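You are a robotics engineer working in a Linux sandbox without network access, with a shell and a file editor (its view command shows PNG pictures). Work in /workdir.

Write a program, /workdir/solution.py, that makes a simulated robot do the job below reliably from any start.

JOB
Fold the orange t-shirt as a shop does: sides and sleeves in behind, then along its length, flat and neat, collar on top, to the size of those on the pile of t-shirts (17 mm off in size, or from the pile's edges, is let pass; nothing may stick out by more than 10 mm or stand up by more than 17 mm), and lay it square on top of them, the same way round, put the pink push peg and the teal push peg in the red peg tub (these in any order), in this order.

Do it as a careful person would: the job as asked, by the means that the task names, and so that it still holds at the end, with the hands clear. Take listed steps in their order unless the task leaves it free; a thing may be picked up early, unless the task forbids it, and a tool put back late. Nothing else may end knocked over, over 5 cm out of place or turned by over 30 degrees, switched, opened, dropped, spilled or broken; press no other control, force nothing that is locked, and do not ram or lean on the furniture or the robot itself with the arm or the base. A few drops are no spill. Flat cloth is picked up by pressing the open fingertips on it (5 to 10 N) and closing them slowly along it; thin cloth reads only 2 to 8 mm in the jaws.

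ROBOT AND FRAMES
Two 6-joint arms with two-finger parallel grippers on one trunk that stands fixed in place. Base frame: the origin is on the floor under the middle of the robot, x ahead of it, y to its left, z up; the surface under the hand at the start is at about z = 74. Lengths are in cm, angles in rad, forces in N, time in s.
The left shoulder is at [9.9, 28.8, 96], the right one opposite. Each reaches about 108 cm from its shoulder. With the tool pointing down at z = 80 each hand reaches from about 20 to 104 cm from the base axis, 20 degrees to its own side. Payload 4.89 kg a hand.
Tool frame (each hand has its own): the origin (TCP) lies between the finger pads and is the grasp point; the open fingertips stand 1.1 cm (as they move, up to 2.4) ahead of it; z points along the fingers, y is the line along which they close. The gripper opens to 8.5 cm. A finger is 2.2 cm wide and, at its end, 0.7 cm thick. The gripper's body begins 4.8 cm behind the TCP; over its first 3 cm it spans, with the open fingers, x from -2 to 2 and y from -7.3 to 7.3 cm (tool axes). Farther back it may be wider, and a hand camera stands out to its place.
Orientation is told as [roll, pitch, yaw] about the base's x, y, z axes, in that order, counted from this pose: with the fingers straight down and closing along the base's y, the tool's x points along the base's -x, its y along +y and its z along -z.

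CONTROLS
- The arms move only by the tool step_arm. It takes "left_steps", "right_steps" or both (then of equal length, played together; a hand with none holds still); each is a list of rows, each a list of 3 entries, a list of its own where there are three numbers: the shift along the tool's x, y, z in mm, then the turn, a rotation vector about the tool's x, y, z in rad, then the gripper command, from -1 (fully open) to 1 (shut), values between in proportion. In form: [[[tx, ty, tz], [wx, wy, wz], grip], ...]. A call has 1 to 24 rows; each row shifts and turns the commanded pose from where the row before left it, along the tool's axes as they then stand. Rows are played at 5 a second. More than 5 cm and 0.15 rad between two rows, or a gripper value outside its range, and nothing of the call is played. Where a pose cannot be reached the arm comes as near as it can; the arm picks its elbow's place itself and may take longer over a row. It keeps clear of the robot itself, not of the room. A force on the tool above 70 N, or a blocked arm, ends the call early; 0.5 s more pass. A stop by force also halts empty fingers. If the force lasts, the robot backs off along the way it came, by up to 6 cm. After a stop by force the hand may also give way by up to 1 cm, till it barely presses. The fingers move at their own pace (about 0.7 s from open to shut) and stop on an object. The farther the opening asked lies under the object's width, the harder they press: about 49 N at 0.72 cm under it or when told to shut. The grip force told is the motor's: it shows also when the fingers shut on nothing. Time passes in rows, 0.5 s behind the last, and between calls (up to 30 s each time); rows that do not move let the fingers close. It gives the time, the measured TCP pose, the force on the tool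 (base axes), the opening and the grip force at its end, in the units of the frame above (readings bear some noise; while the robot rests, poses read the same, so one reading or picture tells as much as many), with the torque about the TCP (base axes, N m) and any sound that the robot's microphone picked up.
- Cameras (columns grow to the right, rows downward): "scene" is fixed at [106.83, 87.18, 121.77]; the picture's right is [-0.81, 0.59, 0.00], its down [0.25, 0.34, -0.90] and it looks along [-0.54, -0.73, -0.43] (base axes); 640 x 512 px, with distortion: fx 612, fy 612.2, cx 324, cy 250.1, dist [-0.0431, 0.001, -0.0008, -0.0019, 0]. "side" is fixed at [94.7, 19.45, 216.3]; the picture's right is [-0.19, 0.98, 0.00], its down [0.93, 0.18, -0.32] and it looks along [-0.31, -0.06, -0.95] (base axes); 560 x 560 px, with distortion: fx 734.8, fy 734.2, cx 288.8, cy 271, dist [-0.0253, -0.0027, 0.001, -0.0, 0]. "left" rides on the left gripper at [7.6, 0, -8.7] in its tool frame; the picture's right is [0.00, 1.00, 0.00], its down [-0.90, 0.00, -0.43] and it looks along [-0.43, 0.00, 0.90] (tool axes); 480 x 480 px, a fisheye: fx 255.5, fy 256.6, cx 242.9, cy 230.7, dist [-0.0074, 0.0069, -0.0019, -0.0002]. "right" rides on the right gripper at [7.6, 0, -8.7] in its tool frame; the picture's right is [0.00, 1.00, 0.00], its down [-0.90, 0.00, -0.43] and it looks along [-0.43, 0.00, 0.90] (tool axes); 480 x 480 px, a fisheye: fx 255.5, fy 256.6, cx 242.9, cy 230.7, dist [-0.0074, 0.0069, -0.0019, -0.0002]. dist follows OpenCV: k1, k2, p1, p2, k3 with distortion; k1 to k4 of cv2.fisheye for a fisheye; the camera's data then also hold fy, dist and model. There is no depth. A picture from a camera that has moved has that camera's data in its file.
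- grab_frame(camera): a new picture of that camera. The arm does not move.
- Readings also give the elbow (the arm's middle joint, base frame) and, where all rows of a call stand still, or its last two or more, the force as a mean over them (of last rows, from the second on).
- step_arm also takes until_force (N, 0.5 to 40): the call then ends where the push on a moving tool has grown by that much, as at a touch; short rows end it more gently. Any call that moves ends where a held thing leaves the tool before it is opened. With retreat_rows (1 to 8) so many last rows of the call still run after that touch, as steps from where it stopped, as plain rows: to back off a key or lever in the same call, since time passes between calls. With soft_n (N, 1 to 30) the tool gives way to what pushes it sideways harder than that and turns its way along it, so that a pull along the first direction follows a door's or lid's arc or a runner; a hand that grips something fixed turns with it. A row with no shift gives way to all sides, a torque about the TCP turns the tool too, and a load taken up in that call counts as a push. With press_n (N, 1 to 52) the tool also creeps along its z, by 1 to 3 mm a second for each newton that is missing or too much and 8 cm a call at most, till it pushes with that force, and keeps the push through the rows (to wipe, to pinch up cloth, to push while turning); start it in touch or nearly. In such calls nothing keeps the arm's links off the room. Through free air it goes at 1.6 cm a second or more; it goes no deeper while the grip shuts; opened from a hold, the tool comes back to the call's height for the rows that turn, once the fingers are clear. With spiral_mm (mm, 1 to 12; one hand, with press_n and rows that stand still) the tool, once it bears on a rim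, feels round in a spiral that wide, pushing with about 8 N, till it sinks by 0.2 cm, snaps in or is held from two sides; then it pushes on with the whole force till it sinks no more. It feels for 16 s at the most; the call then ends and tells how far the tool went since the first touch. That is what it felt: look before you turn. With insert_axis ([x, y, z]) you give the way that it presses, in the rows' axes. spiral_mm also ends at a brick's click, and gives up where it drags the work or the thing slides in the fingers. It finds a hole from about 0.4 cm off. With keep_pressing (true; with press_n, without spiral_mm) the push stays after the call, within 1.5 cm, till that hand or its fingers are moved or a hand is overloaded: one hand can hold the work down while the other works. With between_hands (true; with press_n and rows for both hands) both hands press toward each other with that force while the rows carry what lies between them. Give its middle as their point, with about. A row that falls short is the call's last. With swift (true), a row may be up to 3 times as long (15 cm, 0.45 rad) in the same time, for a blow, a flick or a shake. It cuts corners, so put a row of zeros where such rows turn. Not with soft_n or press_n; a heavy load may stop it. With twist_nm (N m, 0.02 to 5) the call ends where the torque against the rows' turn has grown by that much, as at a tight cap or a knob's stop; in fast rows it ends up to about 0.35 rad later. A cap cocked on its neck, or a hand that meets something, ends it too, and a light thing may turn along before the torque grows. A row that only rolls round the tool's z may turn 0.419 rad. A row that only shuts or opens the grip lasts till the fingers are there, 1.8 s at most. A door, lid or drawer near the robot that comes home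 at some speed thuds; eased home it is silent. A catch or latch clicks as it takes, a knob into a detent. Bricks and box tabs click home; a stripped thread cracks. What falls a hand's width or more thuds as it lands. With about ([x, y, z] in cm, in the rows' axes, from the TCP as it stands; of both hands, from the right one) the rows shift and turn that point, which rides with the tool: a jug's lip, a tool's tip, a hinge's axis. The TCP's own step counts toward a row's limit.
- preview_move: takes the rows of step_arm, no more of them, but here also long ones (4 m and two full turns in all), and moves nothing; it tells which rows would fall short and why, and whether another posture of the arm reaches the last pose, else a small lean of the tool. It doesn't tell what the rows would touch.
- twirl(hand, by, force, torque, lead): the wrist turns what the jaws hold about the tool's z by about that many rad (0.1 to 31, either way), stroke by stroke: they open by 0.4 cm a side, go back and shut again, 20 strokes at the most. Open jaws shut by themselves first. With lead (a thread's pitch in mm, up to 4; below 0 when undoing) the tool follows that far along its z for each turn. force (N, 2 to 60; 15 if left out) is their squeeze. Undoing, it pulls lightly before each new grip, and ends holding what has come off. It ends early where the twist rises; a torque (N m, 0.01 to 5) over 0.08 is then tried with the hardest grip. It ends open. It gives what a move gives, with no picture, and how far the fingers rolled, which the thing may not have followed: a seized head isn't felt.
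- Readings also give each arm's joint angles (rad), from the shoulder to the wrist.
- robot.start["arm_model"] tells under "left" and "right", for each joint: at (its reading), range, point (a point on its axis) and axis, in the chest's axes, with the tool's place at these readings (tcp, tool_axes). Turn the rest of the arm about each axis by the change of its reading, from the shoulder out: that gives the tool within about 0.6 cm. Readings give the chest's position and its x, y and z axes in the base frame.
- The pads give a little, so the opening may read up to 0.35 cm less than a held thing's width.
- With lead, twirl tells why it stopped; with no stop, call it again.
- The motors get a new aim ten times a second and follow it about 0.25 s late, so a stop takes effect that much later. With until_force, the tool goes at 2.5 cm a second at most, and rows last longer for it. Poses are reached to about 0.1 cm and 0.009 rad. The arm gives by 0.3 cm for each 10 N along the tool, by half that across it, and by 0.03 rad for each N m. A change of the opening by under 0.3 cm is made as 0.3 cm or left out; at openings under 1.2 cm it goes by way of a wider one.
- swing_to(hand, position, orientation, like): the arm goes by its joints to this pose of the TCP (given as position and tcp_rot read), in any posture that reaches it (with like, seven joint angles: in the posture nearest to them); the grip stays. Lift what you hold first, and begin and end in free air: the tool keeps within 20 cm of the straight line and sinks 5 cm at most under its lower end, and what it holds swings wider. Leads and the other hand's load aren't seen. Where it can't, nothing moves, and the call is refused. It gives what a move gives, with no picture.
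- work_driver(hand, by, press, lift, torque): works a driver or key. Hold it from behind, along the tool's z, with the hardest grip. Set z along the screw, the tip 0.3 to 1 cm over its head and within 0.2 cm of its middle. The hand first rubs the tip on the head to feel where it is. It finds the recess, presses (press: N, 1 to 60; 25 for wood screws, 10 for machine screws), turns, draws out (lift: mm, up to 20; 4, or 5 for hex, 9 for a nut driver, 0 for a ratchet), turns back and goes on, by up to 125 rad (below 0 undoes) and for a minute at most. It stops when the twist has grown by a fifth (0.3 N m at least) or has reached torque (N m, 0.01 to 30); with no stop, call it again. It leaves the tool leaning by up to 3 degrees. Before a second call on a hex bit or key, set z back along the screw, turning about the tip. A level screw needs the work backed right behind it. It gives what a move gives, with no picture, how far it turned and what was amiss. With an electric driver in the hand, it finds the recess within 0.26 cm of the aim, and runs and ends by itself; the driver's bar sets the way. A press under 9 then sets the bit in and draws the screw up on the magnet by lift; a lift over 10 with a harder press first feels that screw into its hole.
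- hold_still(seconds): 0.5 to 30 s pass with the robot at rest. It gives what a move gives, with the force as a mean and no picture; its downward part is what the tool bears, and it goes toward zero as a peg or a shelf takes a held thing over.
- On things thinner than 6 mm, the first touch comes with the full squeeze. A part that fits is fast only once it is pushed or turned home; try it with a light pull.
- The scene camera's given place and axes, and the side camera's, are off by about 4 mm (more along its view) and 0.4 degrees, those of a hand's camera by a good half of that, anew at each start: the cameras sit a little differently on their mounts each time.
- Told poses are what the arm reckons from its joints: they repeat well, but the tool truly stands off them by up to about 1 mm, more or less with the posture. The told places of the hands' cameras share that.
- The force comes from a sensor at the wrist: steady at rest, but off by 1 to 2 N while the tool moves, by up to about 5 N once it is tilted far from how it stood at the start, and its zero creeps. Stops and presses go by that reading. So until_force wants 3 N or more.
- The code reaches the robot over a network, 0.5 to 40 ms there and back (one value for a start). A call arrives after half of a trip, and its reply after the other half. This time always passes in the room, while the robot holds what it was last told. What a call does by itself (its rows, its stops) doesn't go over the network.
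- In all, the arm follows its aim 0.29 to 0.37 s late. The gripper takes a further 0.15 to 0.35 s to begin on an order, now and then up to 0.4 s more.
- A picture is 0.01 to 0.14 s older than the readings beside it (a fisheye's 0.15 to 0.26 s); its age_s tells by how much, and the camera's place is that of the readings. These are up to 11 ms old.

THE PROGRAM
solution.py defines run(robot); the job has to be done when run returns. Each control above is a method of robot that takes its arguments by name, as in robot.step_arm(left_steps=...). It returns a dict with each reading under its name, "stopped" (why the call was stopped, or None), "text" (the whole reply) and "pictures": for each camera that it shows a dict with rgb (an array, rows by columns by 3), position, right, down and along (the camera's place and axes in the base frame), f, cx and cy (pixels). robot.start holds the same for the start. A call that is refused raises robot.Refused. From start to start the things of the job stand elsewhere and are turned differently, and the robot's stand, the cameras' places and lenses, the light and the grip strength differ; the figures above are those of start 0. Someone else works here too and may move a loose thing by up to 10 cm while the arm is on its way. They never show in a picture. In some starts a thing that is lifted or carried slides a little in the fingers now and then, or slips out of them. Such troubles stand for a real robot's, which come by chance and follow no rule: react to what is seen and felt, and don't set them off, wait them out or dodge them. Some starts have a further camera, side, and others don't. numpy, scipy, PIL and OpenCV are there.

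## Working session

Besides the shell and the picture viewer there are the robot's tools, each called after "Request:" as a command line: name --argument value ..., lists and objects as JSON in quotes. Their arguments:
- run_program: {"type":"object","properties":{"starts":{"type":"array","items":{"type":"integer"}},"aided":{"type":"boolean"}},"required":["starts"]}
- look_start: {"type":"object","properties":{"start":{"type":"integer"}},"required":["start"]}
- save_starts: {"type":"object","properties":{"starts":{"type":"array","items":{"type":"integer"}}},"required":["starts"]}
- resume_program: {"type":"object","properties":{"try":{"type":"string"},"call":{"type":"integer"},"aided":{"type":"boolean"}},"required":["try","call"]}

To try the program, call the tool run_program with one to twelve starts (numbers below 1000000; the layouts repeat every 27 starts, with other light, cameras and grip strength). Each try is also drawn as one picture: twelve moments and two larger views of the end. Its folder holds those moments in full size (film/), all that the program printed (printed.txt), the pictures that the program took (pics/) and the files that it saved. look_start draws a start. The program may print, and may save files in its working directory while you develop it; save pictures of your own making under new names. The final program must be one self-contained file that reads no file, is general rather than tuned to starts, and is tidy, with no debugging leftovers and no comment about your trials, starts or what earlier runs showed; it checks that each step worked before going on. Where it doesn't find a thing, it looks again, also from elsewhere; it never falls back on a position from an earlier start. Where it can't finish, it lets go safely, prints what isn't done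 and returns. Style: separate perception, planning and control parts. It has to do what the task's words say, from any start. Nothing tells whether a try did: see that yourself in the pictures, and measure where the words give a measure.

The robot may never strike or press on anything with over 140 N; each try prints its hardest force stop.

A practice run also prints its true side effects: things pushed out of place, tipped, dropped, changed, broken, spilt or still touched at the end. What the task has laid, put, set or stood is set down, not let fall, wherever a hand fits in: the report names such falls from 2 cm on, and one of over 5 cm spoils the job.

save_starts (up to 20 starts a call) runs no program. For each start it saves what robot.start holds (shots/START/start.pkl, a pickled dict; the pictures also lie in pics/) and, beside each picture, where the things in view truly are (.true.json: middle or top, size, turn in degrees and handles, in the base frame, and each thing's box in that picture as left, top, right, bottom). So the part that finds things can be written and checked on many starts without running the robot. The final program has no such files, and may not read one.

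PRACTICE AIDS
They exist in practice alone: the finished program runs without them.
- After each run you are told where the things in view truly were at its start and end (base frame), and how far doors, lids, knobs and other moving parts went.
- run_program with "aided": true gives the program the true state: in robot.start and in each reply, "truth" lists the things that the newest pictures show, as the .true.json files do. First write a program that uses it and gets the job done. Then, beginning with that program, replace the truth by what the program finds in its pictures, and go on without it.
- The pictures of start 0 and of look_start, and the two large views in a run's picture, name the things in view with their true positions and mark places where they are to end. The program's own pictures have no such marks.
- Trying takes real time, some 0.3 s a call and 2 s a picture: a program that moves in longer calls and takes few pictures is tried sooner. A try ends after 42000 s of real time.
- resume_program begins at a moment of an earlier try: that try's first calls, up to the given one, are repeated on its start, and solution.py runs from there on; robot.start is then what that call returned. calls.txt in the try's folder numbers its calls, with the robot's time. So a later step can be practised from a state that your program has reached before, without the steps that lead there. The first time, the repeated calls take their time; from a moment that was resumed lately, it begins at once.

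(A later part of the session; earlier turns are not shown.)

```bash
        if fetches[target.o[1]] is not None:
            log('option', n, WHY[:3])
            return flip
        WHY.append('fetch')
    raise Trouble("there is no room within reach to turn the shirt over"+str(WHY[:30]))
E
cat > dev/plan1.py <<'E'
import sys,glob,time,json,collections; sys.path.insert(0,'/workdir/dev')
import map as M; from layouts import layout; from reach1 import EDGE,pile_of
exec(''.join(open('/workdir/src/'+f+'.py').read() for f in ('a_base','b_see','c_arm','d_fold','e_plan')))
PAR=collections.defaultdict(dict); log=lambda *a:None
np.set_printoptions(precision=1,suppress=True)
def world(i):
    L=layout(i); c,y,_=pile_of(i)
    if i==14: c=[79.7,-42]
    T={'pile':Box(Frame(c,np.radians(y)),22.9,18.9,6.2)}
    for n,m in (('tub','red peg tub'),('pink peg','pink push peg'),('teal peg','teal push peg')):
        t=L.get(m) or {14:dict(centre=(80,45),yaw=-90),16:dict(centre=(80,45),yaw=-120)}[i]; k=KINDS[n]; T[n]=Box(Frame(t['centre'],wrap(np.radians(t['yaw']),np.pi)),k.length,k.width,k.top)
    c=np.array(L['orange t-shirt']['own_corners']); return Frame((c[0]+c[1])/2,bearing(c[0]-c[1])-np.pi/2),Frame((EDGE[i],0),0),T
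if __name__=='__main__':
  ims=[]
  for i in list(map(int,sys.argv[1:])) or range(27):
    F,E,T=world(i); WHY.clear(); t0=time.time()
    try: fl=plan_flip(F,E,T)
    except Trouble as x: print(i,collections.Counter(WHY)); continue
    ex={'plan':fl.target.world(half_folded(fl.side))}; P=plan_fetch(T['pile'],E,[T['tub'],packet_box(fl.target)]); pile=P[-1].after if P else T['pile']
    ex['plan2']=pile.outline()
    tr=transfer_moves(Strip(fl.target.moved(21.3),np.poly1d([0,0.]),np.poly1d([18.6])),E,pile); keys=[*tr.approach,*tr.close,*tr.lift,*tr.lay,*tr.release]
    path=interpolate(displaced(keys[0],10*UP),keys)
    print(i,len(WHY),fl.collar_hand,fl.side,'y %.0f'%fl.target.o[1],'pegs',[n[0] for n in PEGS if room(ex['plan'],[T[n]])<PEG_ROOM],[(p.hand[0],np.round(np.linalg.norm(p.keys[0][p.hand].tilt),2).item(),(p.keys[3][p.hand].tip-p.keys[2][p.hand].tip)[:2]) for p in P],
      'T',fault(path,[T['tub'],pile],.5),'tilt',tr.lay[-1]['left'].tilt[:2]*10,tr.release[3]['left'].tilt[:2]*10,'knuckle z %.1f'%min(posture(h,q[h]).links[3][1][2] for q in path for h in HANDS),'%.1fs'%(time.time()-t0))
    ims.append(M.draw(i,ex))
  M.sheet(ims)
E
python3 dev/plan1.py
```

```text
0 49 left 1 y 13 pegs [] [] T the arms would meet tilt [ 2.2 -2.7] [ 2.4 -2.8] knuckle z 85.8 3.3s
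1 Counter({'flip_movesthe arms would meet': 20, 'flip_movesthe left hand cannot reach [101.0, -11.0, 75.0]': 11, 'flap_movesthe arms would meet': 6, 'flip_movesthe left hand cannot reach [93.0, -19.0, 110.0]': 1, 'flip_movesthe left hand cannot reach [93.0, -21.0, 110.0]': 1, 'flip_movesthe left hand cannot reach [94.0, -18.0, 78.0]': 1, 'flip_movesthe left hand cannot reach [93.0, -22.0, 110.0]': 1, 'flip_movesthe left hand cannot reach [93.0, -24.0, 110.0]': 1, 'flip_movesthe left hand cannot reach [94.0, -18.0, 75.0]': 1, 'flip_movesthe left hand cannot reach [93.0, -25.0, 110.0]': 1, 'flip_movesthe left hand cannot reach [94.0, -20.0, 75.0]': 1, 'flip_movesthe left hand cannot reach [93.0, -27.0, 110.0]': 1, 'flip_movesthe left hand cannot reach [94.0, -21.0, 75.0]': 1, 'flip_movesthe left hand cannot reach [93.0, -28.0, 110.0]': 1, 'flip_movesthe left hand cannot reach [94.0, -20.0, 78.0]': 1, 'flip_movesthe left hand cannot reach [93.0, -30.0, 110.0]': 1, 'flip_movesthe left hand cannot reach [94.0, -22.0, 78.0]': 1, 'flip_movesthe left hand cannot reach [93.0, -31.0, 110.0]': 1, 'flip_movesthe left hand cannot reach [94.0, -23.0, 78.0]': 1})
2 Counter({'flip_movesthe arms would meet': 71, 'flip_movesthe left hand cannot reach [78.0, -37.0, 110.0]': 1})
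3 Counter({'flip_movesthe arms would meet': 37, 'flip_movesthe right hand cannot reach [95.0, 17.0, 75.0]': 17, 'flap_movesthe arms would meet': 8, 'flip_movesthe right hand cannot reach [88.0, 26.0, 110.0]': 1, 'flip_movesthe right hand cannot reach [88.0, 28.0, 110.0]': 1, 'flip_movesthe right hand cannot reach [89.0, 25.0, 78.0]': 1, 'flip_movesthe right hand cannot reach [88.0, 29.0, 110.0]': 1, 'flip_movesthe right hand cannot reach [88.0, 31.0, 110.0]': 1, 'flip_movesthe right hand cannot reach [89.0, 25.0, 75.0]': 1, 'flip_movesthe right hand cannot reach [88.0, 32.0, 110.0]': 1, 'flip_movesthe right hand cannot reach [89.0, 27.0, 75.0]': 1, 'flip_movesthe right hand cannot reach [88.0, 34.0, 110.0]': 1, 'flip_movesthe right hand cannot reach [88.0, 35.0, 110.0]': 1, 'flip_movesthe right hand cannot reach [89.0, 28.0, 75.0]': 1, 'flip_movesthe right hand cannot reach [88.0, 37.0, 110.0]': 1, 'flip_movesthe right hand cannot reach [89.0, 27.0, 78.0]': 1, 'flip_movesthe right hand cannot reach [88.0, 38.0, 110.0]': 1, 'flip_movesthe right hand cannot reach [89.0, 29.0, 78.0]': 1, 'flip_movesthe right hand cannot reach [88.0, 40.0, 110.0]': 1})
4 Counter({'flip_movesthe arms would meet': 42, 'flip_movesthe left hand cannot reach [103.0, -13.0, 81.0]': 21, 'flip_movesthe left hand cannot reach [88.0, -26.0, 110.0]': 1, 'flip_movesthe left hand cannot reach [88.0, -28.0, 110.0]': 1, 'flip_movesthe left hand cannot reach [88.0, -29.0, 110.0]': 1, 'flip_movesthe left hand cannot reach [88.0, -31.0, 110.0]': 1, 'flip_movesthe left hand cannot reach [89.0, -25.0, 78.0]': 1, 'flip_movesthe left hand cannot reach [89.0, -25.0, 75.0]': 1, 'flip_movesthe left hand cannot reach [88.0, -32.0, 110.0]': 1, 'flip_movesthe left hand cannot reach [89.0, -27.0, 75.0]': 1, 'flip_movesthe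 left hand cannot reach [88.0, -34.0, 110.0]': 1, 'flip_movesthe left hand cannot reach [89.0, -28.0, 75.0]': 1, 'flip_movesthe left hand cannot reach [89.0, -27.0, 78.0]': 1})
5 36 left 1 y 11 pegs [] [] T the arms would meet tilt [ 1.  -1.4] [ 1.2 -1.6] knuckle z 85.8 1.8s
6 Counter({'flip_movesthe arms would meet': 69, 'flip_movesthe left hand cannot reach [78.0, -37.0, 110.0]': 1})
7 Counter({'flip_movesthe arms would meet': 52})
8 Counter({'flip_movesthe arms would meet': 42, 'flip_movesthe right hand cannot reach [95.0, 17.0, 75.0]': 20, 'flap_movesthe arms would meet': 14, 'flip_movesthe right hand cannot reach [88.0, 26.0, 110.0]': 1, 'flip_movesthe right hand cannot reach [88.0, 28.0, 110.0]': 1, 'flip_movesthe right hand cannot reach [88.0, 29.0, 110.0]': 1, 'flip_movesthe right hand cannot reach [89.0, 25.0, 78.0]': 1, 'flip_movesthe right hand cannot reach [88.0, 31.0, 110.0]': 1, 'flip_movesthe right hand cannot reach [89.0, 25.0, 75.0]': 1, 'flip_movesthe right hand cannot reach [88.0, 32.0, 110.0]': 1, 'flip_movesthe right hand cannot reach [89.0, 27.0, 75.0]': 1, 'flip_movesthe right hand cannot reach [88.0, 34.0, 110.0]': 1, 'flip_movesthe right hand cannot reach [88.0, 35.0, 110.0]': 1, 'flip_movesthe right hand cannot reach [89.0, 28.0, 75.0]': 1, 'flip_movesthe right hand cannot reach [88.0, 37.0, 110.0]': 1, 'flip_movesthe right hand cannot reach [89.0, 27.0, 78.0]': 1, 'flip_movesthe right hand cannot reach [88.0, 38.0, 110.0]': 1, 'flip_movesthe right hand cannot reach [89.0, 29.0, 78.0]': 1})
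9 Counter({'flip_movesthe arms would meet': 36, 'flip_movesthe left hand cannot reach [100.0, -8.0, 75.0]': 21, 'flip_movesthe right hand cannot reach [97.0, 12.0, 75.0]': 16, 'flap_movesthe arms would meet': 8, 'flip_movesthe right hand cannot reach [88.0, 26.0, 110.0]': 1, 'flip_movesthe right hand cannot reach [89.0, 25.0, 75.0]': 1, 'flip_movesthe right hand cannot reach [88.0, 28.0, 110.0]': 1, 'flip_movesthe left hand cannot reach [88.0, -27.0, 110.0]': 1, 'flip_movesthe left hand cannot reach [88.0, -28.0, 110.0]': 1, 'flip_movesthe right hand cannot reach [88.0, 29.0, 110.0]': 1, 'flip_movesthe left hand cannot reach [88.0, -30.0, 110.0]': 1, 'flip_movesthe left hand cannot reach [89.0, -26.0, 78.0]': 1, 'flip_movesthe right hand cannot reach [88.0, 31.0, 110.0]': 1, 'flip_movesthe left hand cannot reach [88.0, -31.0, 110.0]': 1, 'flip_movesthe left hand cannot reach [89.0, -26.0, 75.0]': 1, 'flip_movesthe left hand cannot reach [88.0, -33.0, 110.0]': 1, 'flip_movesthe left hand cannot reach [89.0, -27.0, 75.0]': 1, 'flip_movesthe left hand cannot reach [88.0, -34.0, 110.0]': 1, 'flip_movesthe left hand cannot reach [89.0, -29.0, 75.0]': 1, 'flip_movesthe left hand cannot reach [88.0, -36.0, 110.0]': 1, 'flip_movesthe left hand cannot reach [89.0, -27.0, 78.0]': 1, 'flip_movesthe left hand cannot reach [89.0, -29.0, 78.0]': 1, 'flip_movesthe left hand cannot reach [89.0, -30.0, 78.0]': 1})
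10 Counter({'flip_movesthe arms would meet': 44, 'flip_movesthe right hand cannot reach [98.0, 15.0, 75.0]': 22, 'flap_movesthe arms would meet': 16, 'flip_movesthe right hand cannot reach [88.0, 26.0, 110.0]': 1, 'flip_movesthe right hand cannot reach [88.0, 28.0, 110.0]': 1, 'flip_movesthe right hand cannot reach [89.0, 25.0, 78.0]': 1, 'flip_movesthe right hand cannot reach [88.0, 29.0, 110.0]': 1, 'flip_movesthe right hand cannot reach [88.0, 31.0, 110.0]': 1, 'flip_movesthe right hand cannot reach [89.0, 25.0, 75.0]': 1, 'flip_movesthe right hand cannot reach [88.0, 32.0, 110.0]': 1, 'flip_movesthe left hand cannot reach [89.0, -25.0, 78.0]': 1, 'flip_movesthe right hand cannot reach [88.0, 34.0, 110.0]': 1, 'flip_movesthe right hand cannot reach [89.0, 27.0, 75.0]': 1, 'flip_movesthe right hand cannot reach [88.0, 35.0, 110.0]': 1, 'flip_movesthe right hand cannot reach [89.0, 28.0, 75.0]': 1, 'flip_movesthe right hand cannot reach [88.0, 37.0, 110.0]': 1, 'flip_movesthe right hand cannot reach [89.0, 27.0, 78.0]': 1, 'flip_movesthe right hand cannot reach [88.0, 38.0, 110.0]': 1, 'flip_movesthe right hand cannot reach [89.0, 29.0, 78.0]': 1, 'flip_movesthe right hand cannot reach [89.0, 30.0, 78.0]': 1, 'flip_movesthe right hand cannot reach [89.0, 28.0, 82.0]': 1})
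11 Counter({'flip_movesthe arms would meet': 20, 'flip_movesthe left hand cannot reach [95.0, -18.0, 75.0]': 10, 'flip_movesthe left hand cannot reach [83.0, -32.0, 110.0]': 1, 'flip_movesthe left hand cannot reach [83.0, -34.0, 110.0]': 1, 'flip_movesthe left hand cannot reach [83.0, -35.0, 110.0]': 1, 'flip_movesthe left hand cannot reach [83.0, -37.0, 110.0]': 1, 'flip_movesthe left hand cannot reach [83.0, -38.0, 110.0]': 1, 'flip_movesthe left hand cannot reach [84.0, -31.0, 75.0]': 1, 'flip_movesthe left hand cannot reach [84.0, -32.0, 75.0]': 1, 'flip_movesthe left hand cannot reach [83.0, -40.0, 110.0]': 1, 'flip_movesthe left hand cannot reach [84.0, -34.0, 75.0]': 1, 'flip_movesthe left hand cannot reach [84.0, -33.0, 78.0]': 1, 'flip_movesthe left hand cannot reach [84.0, -34.0, 78.0]': 1, 'flip_movesthe left hand cannot reach [84.0, -36.0, 78.0]': 1})
12 Counter({'flip_movesthe arms would meet': 44})
13 56 left 1 y 12 pegs ['p'] [('r', 0.45, array([-2.8,  4.7]))] T the arms would meet tilt [ 2.3 -2.6] [ 2.4 -2.8] knuckle z 85.8 3.5s
14 50 left 1 y 13 pegs [] [('r', 0.45, array([-3.5, 13. ]))] T the arms would meet tilt [ 1.9 -2.4] [ 2.6 -3. ] knuckle z 85.8 3.6s
15 45 left 1 y 13 pegs [] [('r', 0.25, array([-7.4,  1.4]))] T the arms would meet tilt [ 1.3 -2.7] [ 2.2 -3.6] knuckle z 85.8 3.3s
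16 Counter({'flip_movesthe arms would meet': 43, 'flip_movesthe right hand cannot reach [96.0, 22.0, 81.0]': 19, 'flip_movesthe right hand cannot reach [88.0, 26.0, 110.0]': 1, 'flip_movesthe right hand cannot reach [88.0, 28.0, 110.0]': 1, 'flip_movesthe right hand cannot reach [88.0, 29.0, 110.0]': 1, 'flip_movesthe right hand cannot reach [88.0, 31.0, 110.0]': 1, 'flip_movesthe right hand cannot reach [88.0, 32.0, 110.0]': 1, 'flip_movesthe right hand cannot reach [89.0, 25.0, 75.0]': 1, 'flip_movesthe right hand cannot reach [88.0, 34.0, 110.0]': 1, 'flip_movesthe right hand cannot reach [89.0, 26.0, 75.0]': 1, 'flip_movesthe right hand cannot reach [88.0, 35.0, 110.0]': 1, 'flip_movesthe right hand cannot reach [89.0, 28.0, 75.0]': 1, 'flip_movesthe right hand cannot reach [88.0, 37.0, 110.0]': 1, 'flip_movesthe right hand cannot reach [89.0, 27.0, 78.0]': 1, 'flip_movesthe right hand cannot reach [89.0, 28.0, 78.0]': 1, 'flip_movesthe right hand cannot reach [89.0, 30.0, 78.0]': 1})
17 Counter({'flip_movesthe right hand cannot reach [98.0, 14.0, 110.0]': 21, 'flip_movesthe right hand cannot reach [100.0, 20.0, 81.0]': 19, 'flip_movesthe arms would meet': 13, 'flap_movesthe arms would meet': 4, 'flip_movesthe right hand cannot reach [93.0, 19.0, 110.0]': 1, 'flip_movesthe right hand cannot reach [93.0, 21.0, 110.0]': 1, 'flip_movesthe right hand cannot reach [94.0, 18.0, 78.0]': 1, 'flip_movesthe right hand cannot reach [93.0, 22.0, 110.0]': 1, 'flip_movesthe right hand cannot reach [94.0, 18.0, 75.0]': 1, 'flip_movesthe right hand cannot reach [93.0, 24.0, 110.0]': 1, 'flip_movesthe right hand cannot reach [93.0, 25.0, 110.0]': 1, 'flip_movesthe right hand cannot reach [94.0, 20.0, 75.0]': 1, 'flip_movesthe right hand cannot reach [93.0, 27.0, 110.0]': 1, 'flip_movesthe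 right hand cannot reach [94.0, 21.0, 75.0]': 1, 'flip_movesthe right hand cannot reach [93.0, 28.0, 110.0]': 1, 'flip_movesthe right hand cannot reach [93.0, 30.0, 110.0]': 1, 'flip_movesthe right hand cannot reach [94.0, 20.0, 78.0]': 1, 'flip_movesthe right hand cannot reach [93.0, 31.0, 110.0]': 1, 'flip_movesthe right hand cannot reach [94.0, 22.0, 78.0]': 1, 'flip_movesthe right hand cannot reach [93.0, 33.0, 110.0]': 1, 'flip_movesthe right hand cannot reach [94.0, 23.0, 78.0]': 1, 'flip_movesthe right hand cannot reach [93.0, 34.0, 110.0]': 1, 'flip_movesthe right hand cannot reach [94.0, 25.0, 78.0]': 1, 'flip_movesthe right hand cannot reach [93.0, 36.0, 110.0]': 1, 'flip_movesthe right hand cannot reach [94.0, 22.0, 82.0]': 1, 'flip_movesthe right hand cannot reach [94.0, 24.0, 82.0]': 1, 'flip_movesthe right hand cannot reach [94.0, 25.0, 82.0]': 1, 'flip_movesthe right hand cannot reach [94.0, 27.0, 82.0]': 1, 'flip_movesthe right hand cannot reach [94.0, 28.0, 82.0]': 1})
18 53 left 1 y 13 pegs ['p'] [('r', 0.45, array([-1.3,  9.4]))] T the arms would meet tilt [ 1.7 -2.6] [ 2.2 -3.2] knuckle z 85.8 3.4s
19 29 left 1 y 14 pegs [] [('r', 0.0, array([-9.5,  0.9]))] T the arms would meet tilt [ 1.8 -2.8] [ 2.4 -3.3] knuckle z 85.8 2.0s
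20 26 left 1 y 13 pegs [] [('r', 0.45, array([0. , 1.5]))] T the arms would meet tilt [ 1.4 -2.4] [ 2.2 -3. ] knuckle z 85.8 2.1s
21 49 left 1 y 11 pegs ['p'] [('r', 0.25, array([-11.7,   4.3]))] T the arms would meet tilt [ 1.2 -2.9] [ 1.9 -3.6] knuckle z 85.8 2.9s
22 Counter({'flip_movesthe arms would meet': 47, 'flap_movesthe arms would meet': 16, 'flip_movesthe left hand cannot reach [98.0, -11.0, 75.0]': 15, 'flip_movesthe left hand cannot reach [88.0, -27.0, 110.0]': 1, 'flip_movesthe right hand cannot reach [88.0, 26.0, 110.0]': 1, 'flip_movesthe right hand cannot reach [88.0, 28.0, 110.0]': 1, 'flip_movesthe left hand cannot reach [88.0, -28.0, 110.0]': 1, 'flip_movesthe right hand cannot reach [89.0, 25.0, 75.0]': 1, 'flip_movesthe right hand cannot reach [88.0, 29.0, 110.0]': 1, 'flip_movesthe left hand cannot reach [89.0, -26.0, 78.0]': 1, 'flip_movesthe right hand cannot reach [88.0, 31.0, 110.0]': 1, 'flip_movesthe right hand cannot reach [89.0, 26.0, 75.0]': 1, 'flip_movesthe right hand cannot reach [88.0, 32.0, 110.0]': 1, 'flip_movesthe right hand cannot reach [88.0, 34.0, 110.0]': 1, 'flip_movesthe right hand cannot reach [88.0, 35.0, 110.0]': 1})
23 Counter({'flip_movesthe arms would meet': 47, 'flip_movesthe right hand cannot reach [91.0, 23.0, 75.0]': 20, 'flip_movesthe right hand cannot reach [84.0, 32.0, 78.0]': 2, 'flip_movesthe right hand cannot reach [83.0, 33.0, 110.0]': 1, 'flip_movesthe right hand cannot reach [83.0, 34.0, 110.0]': 1, 'flip_movesthe right hand cannot reach [83.0, 36.0, 110.0]': 1, 'flip_movesthe right hand cannot reach [83.0, 37.0, 110.0]': 1, 'flip_movesthe right hand cannot reach [83.0, 39.0, 110.0]': 1, 'flip_movesthe right hand cannot reach [84.0, 31.0, 75.0]': 1, 'flip_movesthe right hand cannot reach [83.0, 40.0, 110.0]':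 1, 'flip_movesthe right hand cannot reach [84.0, 33.0, 75.0]': 1, 'flip_movesthe right hand cannot reach [84.0, 33.0, 78.0]': 1})
24 Counter({'flip_movesthe arms would meet': 50, 'flip_movesthe left hand cannot reach [101.0, -12.0, 81.0]': 27, 'flap_movesthe arms would meet': 2, 'flip_movesthe left hand cannot reach [89.0, -26.0, 78.0]': 2, 'flip_movesthe left hand cannot reach [88.0, -26.0, 108.0]': 1, 'flip_movesthe left hand cannot reach [88.0, -27.0, 110.0]': 1, 'flip_movesthe left hand cannot reach [88.0, -29.0, 110.0]': 1, 'flip_movesthe left hand cannot reach [88.0, -30.0, 110.0]': 1, 'flip_movesthe left hand cannot reach [88.0, -32.0, 110.0]': 1, 'flip_movesthe left hand cannot reach [88.0, -33.0, 110.0]': 1, 'flip_movesthe left hand cannot reach [89.0, -26.0, 75.0]': 1, 'flip_movesthe left hand cannot reach [88.0, -35.0, 110.0]': 1, 'flip_movesthe left hand cannot reach [89.0, -27.0, 75.0]': 1, 'flip_movesthe left hand cannot reach [88.0, -36.0, 110.0]': 1, 'flip_movesthe left hand cannot reach [88.0, -38.0, 110.0]': 1, 'flip_movesthe left hand cannot reach [88.0, -39.0, 110.0]': 1, 'flip_movesthe left hand cannot reach [89.0, -28.0, 78.0]': 1, 'flip_movesthe left hand cannot reach [88.0, -41.0, 110.0]': 1, 'flip_movesthe left hand cannot reach [89.0, -29.0, 78.0]': 1, 'flip_movesthe left hand cannot reach [88.0, -42.0, 110.0]': 1, 'flip_movesthe left hand cannot reach [89.0, -31.0, 78.0]': 1, 'flip_movesthe left hand cannot reach [89.0, -28.0, 82.0]': 1, 'flip_movesthe left hand cannot reach [89.0, -30.0, 82.0]': 1, 'flip_movesthe left hand cannot reach [89.0, -31.0, 82.0]': 1})
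25 47 right 1 y -8 pegs [] [('r', 0.45, array([0.4, 8.5]))] T the arms would meet tilt [ 1.6 -2.6] [ 2.3 -3.3] knuckle z 86.3 3.1s
26 Counter({'flip_movesthe arms would meet': 84, 'flip_movesthe left hand cannot reach [78.0, -37.0, 110.0]': 1, 'flip_movesthe left hand cannot reach [78.0, -39.0, 110.0]': 1, 'flip_movesthe left hand cannot reach [78.0, -40.0, 110.0]': 1, 'flip_movesthe left hand cannot reach [78.0, -42.0, 110.0]': 1, 'flip_movesthe left hand cannot reach [78.0, -43.0, 110.0]': 1, 'flip_movesthe left hand cannot reach [79.0, -36.0, 75.0]': 1, 'flip_movesthe left hand cannot reach [78.0, -45.0, 110.0]': 1, 'flip_movesthe left hand cannot reach [79.0, -38.0, 75.0]': 1, 'flip_movesthe left hand cannot reach [79.0, -39.0, 75.0]': 1, 'flip_movesthe left hand cannot reach [79.0, -38.0, 78.0]': 1})
```

View /workdir/view/a.jpg

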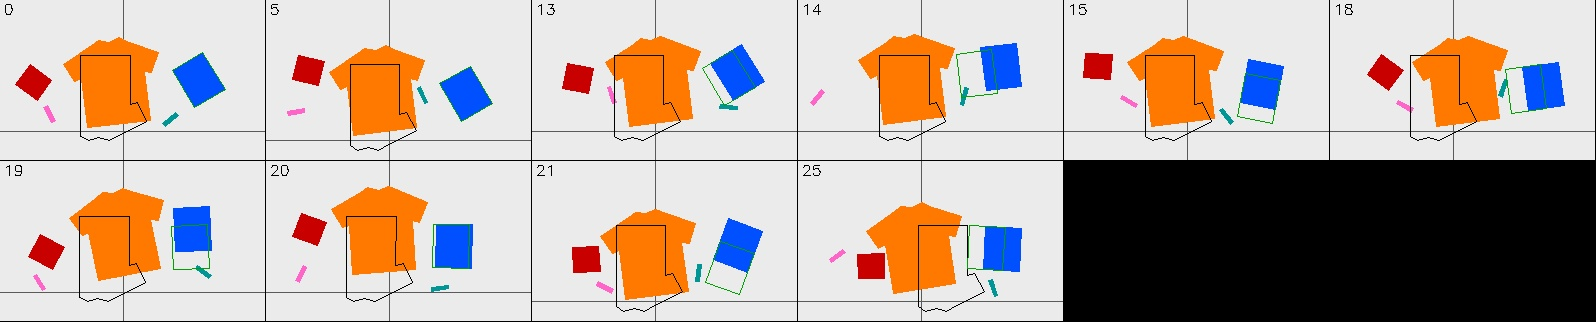

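```bash
cd /workdir && ls src dev && cat src/a_base.py src/c_arm.py
```

```text
dev:
cols.py
e1.py
e2.py
e3.py
e4.py
e5.py
e6.py
e7.py
e8.py
fake.py
fake2.py
fd0.py
fold0.py
geo.py
kin.py
lay0.py
layouts.py
lib0.py
map.py
mkvar.py
mo.py
mont.py
old
plan1.py
reach1.py
see1.py
tops.py
tops2.py
tv.py
v9.txt

src:
a_base.py
b_see.py
c_arm.py
c_plan.py
d_arms.py
d_fold.py
e_plan.py
x_dev.py
x_e10.py
x_e9.py
x_var.py
"""Folds a t-shirt, lays it on the pile and puts two pegs in their tub.

The shirt is lifted by one fold line and laid on its face with the collar just over the table's edge,
the other side is turned in and the hem is laid on the collar. Both hands then take all layers at
the table's edge and lay the packet front up on the pile, which is slid into their reach and back
if need be. Lengths are in cm, angles in rad.
"""
from collections import namedtuple
from itertools import product

import cv2
import numpy as np
from scipy.optimize import least_squares
from scipy.spatial import cKDTree
from scipy.spatial.transform import Rotation
from scipy.stats import theilslopes

HANDS = ("left", "right")
SIDE = {"left": 1, "right": -1}
OTHER = {"left": "right", "right": "left"}
UP = np.array([0.0, 0.0, 1.0])
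UPRIGHT = np.zeros(3)
TABLE = 74.0
TIP = 2.4            # shut fingertips ahead of the TCP
WIDE = 8.5           # full opening

# The shirt's outline: u from the hem to the collar, v from its middle line.
HALF_SHIRT = np.array([(0, 16.65), (26, 16.6), (24.8, 20.4), (34.7, 25.3), (42.6, 9.5), (45, 5.5), (43.3, 0)])
SHIRT = np.vstack([HALF_SHIRT, HALF_SHIRT[-2::-1] * (1, -1)])
FOLD = 9.4           # side folds, from the middle line

# low and high are the heights between which a thing's colour shows, top is its whole height.
Kind = namedtuple("Kind", "colour length width low high top")
KINDS = {"pile": Kind("blue", 22.9, 18.9, 5.0, 5.6, 6.2), "tub": Kind("red", 14.0, 13.0, 0.5, 4.9, 5.0),
         "pink peg": Kind("pink", 9.0, 2.0, 0.1, 1.6, 1.7), "teal peg": Kind("teal", 9.0, 2.0, 0.1, 1.6, 1.7)}
PEGS = ("pink peg", "teal peg")


class Trouble(Exception):
    """A step cannot be done, or did not work."""


# ================================================================ geometry

def heading(yaw):
    return np.array([np.cos(yaw), np.sin(yaw), 0.0])


def bearing(vector):
    return float(np.arctan2(vector[1], vector[0]))


def wrap(angle, period=2 * np.pi):
    return (angle + period / 2) % period - period / 2


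def turned(axis, angle):
    return Rotation.from_rotvec(angle * axis).as_matrix()


class Frame:
    """A level frame: u runs along its yaw, v to the left of that."""

    def __init__(self, origin, yaw, z=TABLE):
        self.o = np.array([origin[0], origin[1], z], float)
        self.yaw = float(yaw)
        self.u = heading(yaw)
        self.v = heading(yaw + np.pi / 2)

    def at(self, u, v=0.0, z=0.0):
        return self.o + u * self.u + v * self.v + z * UP

    def moved(self, u, v=0.0, turn=0.0):
        return Frame(self.at(u, v), self.yaw + turn, self.o[2])

    def world(self, points):
        points = np.asarray(points, float)
        return self.o[:2] + points[..., :1] * self.u[:2] + points[..., 1:2] * self.v[:2]

    def local(self, points):
        return (np.asarray(points, float)[..., :2] - self.o[:2]) @ np.array([self.u[:2], self.v[:2]]).T


class Box(namedtuple("Box", "frame length width top")):
    """An upright box on the table, with its frame in the middle."""

    def outline(self):
        return self.frame.world(np.array([(1, 1), (-1, 1), (-1, -1), (1, -1)]) * (self.length / 2, self.width / 2))

    def distance(self, points):
        beside = np.maximum(abs(self.frame.local(points)) - (self.length / 2, self.width / 2), 0)
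        above = np.maximum(points[:, 2] - TABLE - self.top, 0) if points.shape[1] > 2 else 0
        return np.hypot(np.linalg.norm(beside, axis=1), above)


def along_outline(outline, spacing=1.0):
    return np.vstack([np.linspace(a, b, int(np.linalg.norm(b - a) / spacing) + 1, endpoint=False)
                      for a, b in zip(outline, np.roll(outline, -1, 0))])


def hull(points):
    return cv2.convexHull(np.asarray(points, np.float32))[:, 0]


def room(outline, boxes):
    """Least distance between a polygon and some boxes; zero where they overlap."""
    border, polygon = along_outline(outline), np.asarray(outline, np.float32)
    return min((0.0 if cv2.pointPolygonTest(polygon, box.frame.o[:2].tolist(), False) > 0 else box.distance(border).min()
                for box in boxes), default=np.inf)


def half_folded(side):
    """Outline of the shirt with only this side still open."""
    return np.vstack([HALF_SHIRT, [(45, -5.5), (42.6, -FOLD), (0, -FOLD)]]) * (1, side)


# ================================================================ planning: the arms

STRETCH = 80.0       # shoulder to wrist, with the elbow still bent
TWIST = 2.95         # travel of the last joint to either side


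class Pose(namedtuple("Pose", "tip yaw tilt width")):
    """A hand: place of the shut fingertips, yaw (the camera is behind it, the jaws close across it),
    tilt (a level vector: where the fingers point, times their angle) and opening."""

    @classmethod
    def from_axes(cls, tip, axes, width, near_yaw):
        tilt = heading(bearing(axes[:, 2])) * np.arccos(np.clip(-axes[2, 2], -1, 1))
        yaw = bearing(turned(np.cross(UP, tilt), 1) @ -axes[:, 0])
        return cls(tip, near_yaw + wrap(yaw - near_yaw), tilt, width)

    def axes(self):
        (x, y, _), ahead = self.tilt, heading(self.yaw)
        return turned(np.array([y, -x, 0]), 1) @ np.column_stack([-ahead, heading(self.yaw + np.pi / 2), -UP])

    def blend(self, other, share):
        return Pose(*(a + share * (b - a) for a, b in zip(self, other)))

    def shifted(self, vector):
        return self._replace(tip=self.tip + vector)

    def opened(self, width):
        return self._replace(width=width)


def shortening(width):
    """How far open fingertips stand behind shut ones."""
    return 1.3 * (width / WIDE) ** 2.3


def shoulder(hand):
    return np.array([6.0, 42.0 * SIDE[hand], 96.0])


def outward(hand, point):
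    return heading(bearing(point - shoulder(hand)))


def distance(hand, point):
    return float(np.linalg.norm((point - shoulder(hand))[:2]))


Posture = namedtuple("Posture", "stretch twist plane links")


def posture(hand, pose):
    """Solves the arm for a pose; links are capsules (end, end, radius)."""
    side, base = SIDE[hand], shoulder(hand)
    x, y, z = pose.axes().T
    tcp = pose.tip - TIP * z
    wrist = tcp - 24.2 * z
    plane = bearing(wrist - base) + side * np.arcsin(min(13.4 / distance(hand, wrist), 1))
    ahead, normal = heading(plane), side * heading(plane + np.pi / 2)
    hinge = side * np.cross(z, normal)
    hinge /= np.linalg.norm(hinge)
    knuckle = wrist - 10 * hinge
    forearm = knuckle + 12.7 * normal
    out, rise = (forearm - base) @ ahead, forearm[2] - base[2]
    stretch = np.hypot(out, rise)
    lift = np.arctan2(rise, out) + np.arccos(min((stretch ** 2 + 42.5 ** 2 - 39.2 ** 2) / (85 * stretch), 1))
    elbow = base + 42.5 * (np.cos(lift) * ahead + np.sin(lift) * UP)
    links = [(base - 13.8 * normal, elbow - 13.8 * normal, 5.6), (elbow - 13.8 * normal, elbow + 2 * normal, 6.0),
             (elbow, forearm, 4.3), (forearm + 3 * normal, knuckle, 4.2), (knuckle - 4 * hinge, wrist, 4.2),
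             (wrist - 4 * z, tcp - 8 * z, 4.2), (tcp - 8 * z, tcp + z, 2.5),
             (tcp - 7 * z - 5 * y, tcp - 7 * z + 5 * y, 2.2), (tcp - 10 * z - 6 * x, tcp - 9 * z + 8.5 * x, 2.2)]
    return Posture(stretch, np.arctan2(x @ np.cross(z, hinge), -x @ hinge), plane, links)


def arm_gap(left, right):
    share = np.linspace(0, 1, 9)[:, None]
    points = [np.vstack([a + share * (b - a) for a, b, _ in arm.links]) for arm in (left, right)]
    radii = [np.repeat([radius for _, _, radius in arm.links], 9) for arm in (left, right)]
    apart = np.linalg.norm(points[0][:, None] - points[1][None], axis=2)
    return float((apart - radii[0][:, None] - radii[1][None]).min())


def hand_room(pose, boxes):
    """Least distance of fingers, knuckles, body and camera, taken as balls, from some boxes."""
    half = pose.width / 2
    pairs = [(half + 0.1, -0.9 - shortening(pose.width), 0.8), (half + 1.0, -4.6, 1.4), (4.6 + 0.16 * half, -8.9, 1.9)]
    balls = np.array([(0, side * y, z, radius) for y, z, radius in pairs for side in (1, -1)]
                     + [(0, 0, -12, 4.0), (7.6, 0, -12.5, 2.6)])
    centres = pose.tip + balls[:, :3] @ pose.axes().T
    return min(((box.distance(centres) - balls[:, 3]).min() for box in boxes), default=np.inf)


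def interpolate(now, keys, step=4.6):
    """Poses of both hands, one row apart, from now through the keys (each hand -> Pose)."""
    path = [now]
    for key in keys:
        goal, rows = {**now, **key}, 1
        for hand in key:
            way, lean = (np.linalg.norm(a - b) for a, b in ((goal[hand].tip, now[hand].tip), (goal[hand].tilt, now[hand].tilt)))
            rows = max(rows, way / step, way / 4.6 + 0.5 * lean, np.hypot(goal[hand].yaw - now[hand].yaw, lean) / 0.135)
        rows = int(np.ceil(rows))
        path += [{hand: now[hand].blend(goal[hand], (row + 1) / rows) for hand in HANDS} for row in range(rows)]
        now = goal
    return path


def fault(path, boxes=(), margin=0.0):
    """Why the arms cannot take up these pairs of poses, or None."""
    for poses in path:
        arms = [posture(hand, poses[hand]) for hand in HANDS]
        if any(arm.stretch > STRETCH + 1.3 or abs(arm.twist) > TWIST + 0.08 for arm in arms):
            return "a hand would get out of reach"
        if arm_gap(*arms) < 2.5 + margin:
            return "the arms would meet"
        if any(hand_room(pose, boxes) < 0.1 + 0.4 * margin for pose in poses.values()):
            return "a hand would knock against something"
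    return None


def reachable(hand, pose, level=False):
    """The pose, leant from the shoulder as far as the arm needs. With level, both fingertips stay equally high."""
    radial, plane = outward(hand, pose.tip), posture(hand, pose).plane
    skew = wrap(bearing(radial) - pose.yaw, np.pi)
    for extra in np.arange(0, 1.3, 0.025):
        yaw = pose.yaw + (np.clip(skew, -extra, extra) if level else 0)
        yaw = float(np.clip(yaw, plane - TWIST + 0.05, plane + TWIST - 0.05))
        tilt = pose.tilt + extra * radial
        if level:
            tilt = heading(yaw) * (pose.tilt @ heading(pose.yaw) + extra * np.sign(heading(yaw) @ radial))
        lean = tilt @ heading(yaw)
        trial = Pose(pose.tip + 1.1 * abs(np.sin(lean)) * UP, yaw, tilt, pose.width)
        if posture(hand, trial).stretch <= STRETCH:
            if np.linalg.norm(tilt) > 1.0 or (lean > 0.7 and pose.tip[2] < TABLE + 5):
                break
            return trial
    raise Trouble(f"the {hand} hand cannot reach {np.round(pose.tip).tolist()}")


def fitted(poses, level=False):
    return {hand: reachable(hand, pose, level) for hand, pose in poses.items()}


def displaced(poses, vector):
    return {hand: reachable(hand, pose.shifted(vector - 1.1 * abs(np.sin(pose.tilt @ heading(pose.yaw))) * UP))
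            for hand, pose in poses.items()}


def resting(hand):
    return Pose(np.array([52.0, 44.0 * SIDE[hand], TABLE + 28]), 0.0, UPRIGHT, WIDE)


def vantage(hand, point, height=26.0, width=WIDE):
    """A pose from which the hand's camera looks down on a point, from as near above it as the arm gets."""
    tip = np.array([point[0] + 6.0, point[1], TABLE + height])
    tip -= outward(hand, tip) * max(0.0, distance(hand, tip) - 88)
    return reachable(hand, Pose(tip, 0.0, UPRIGHT, width))
```

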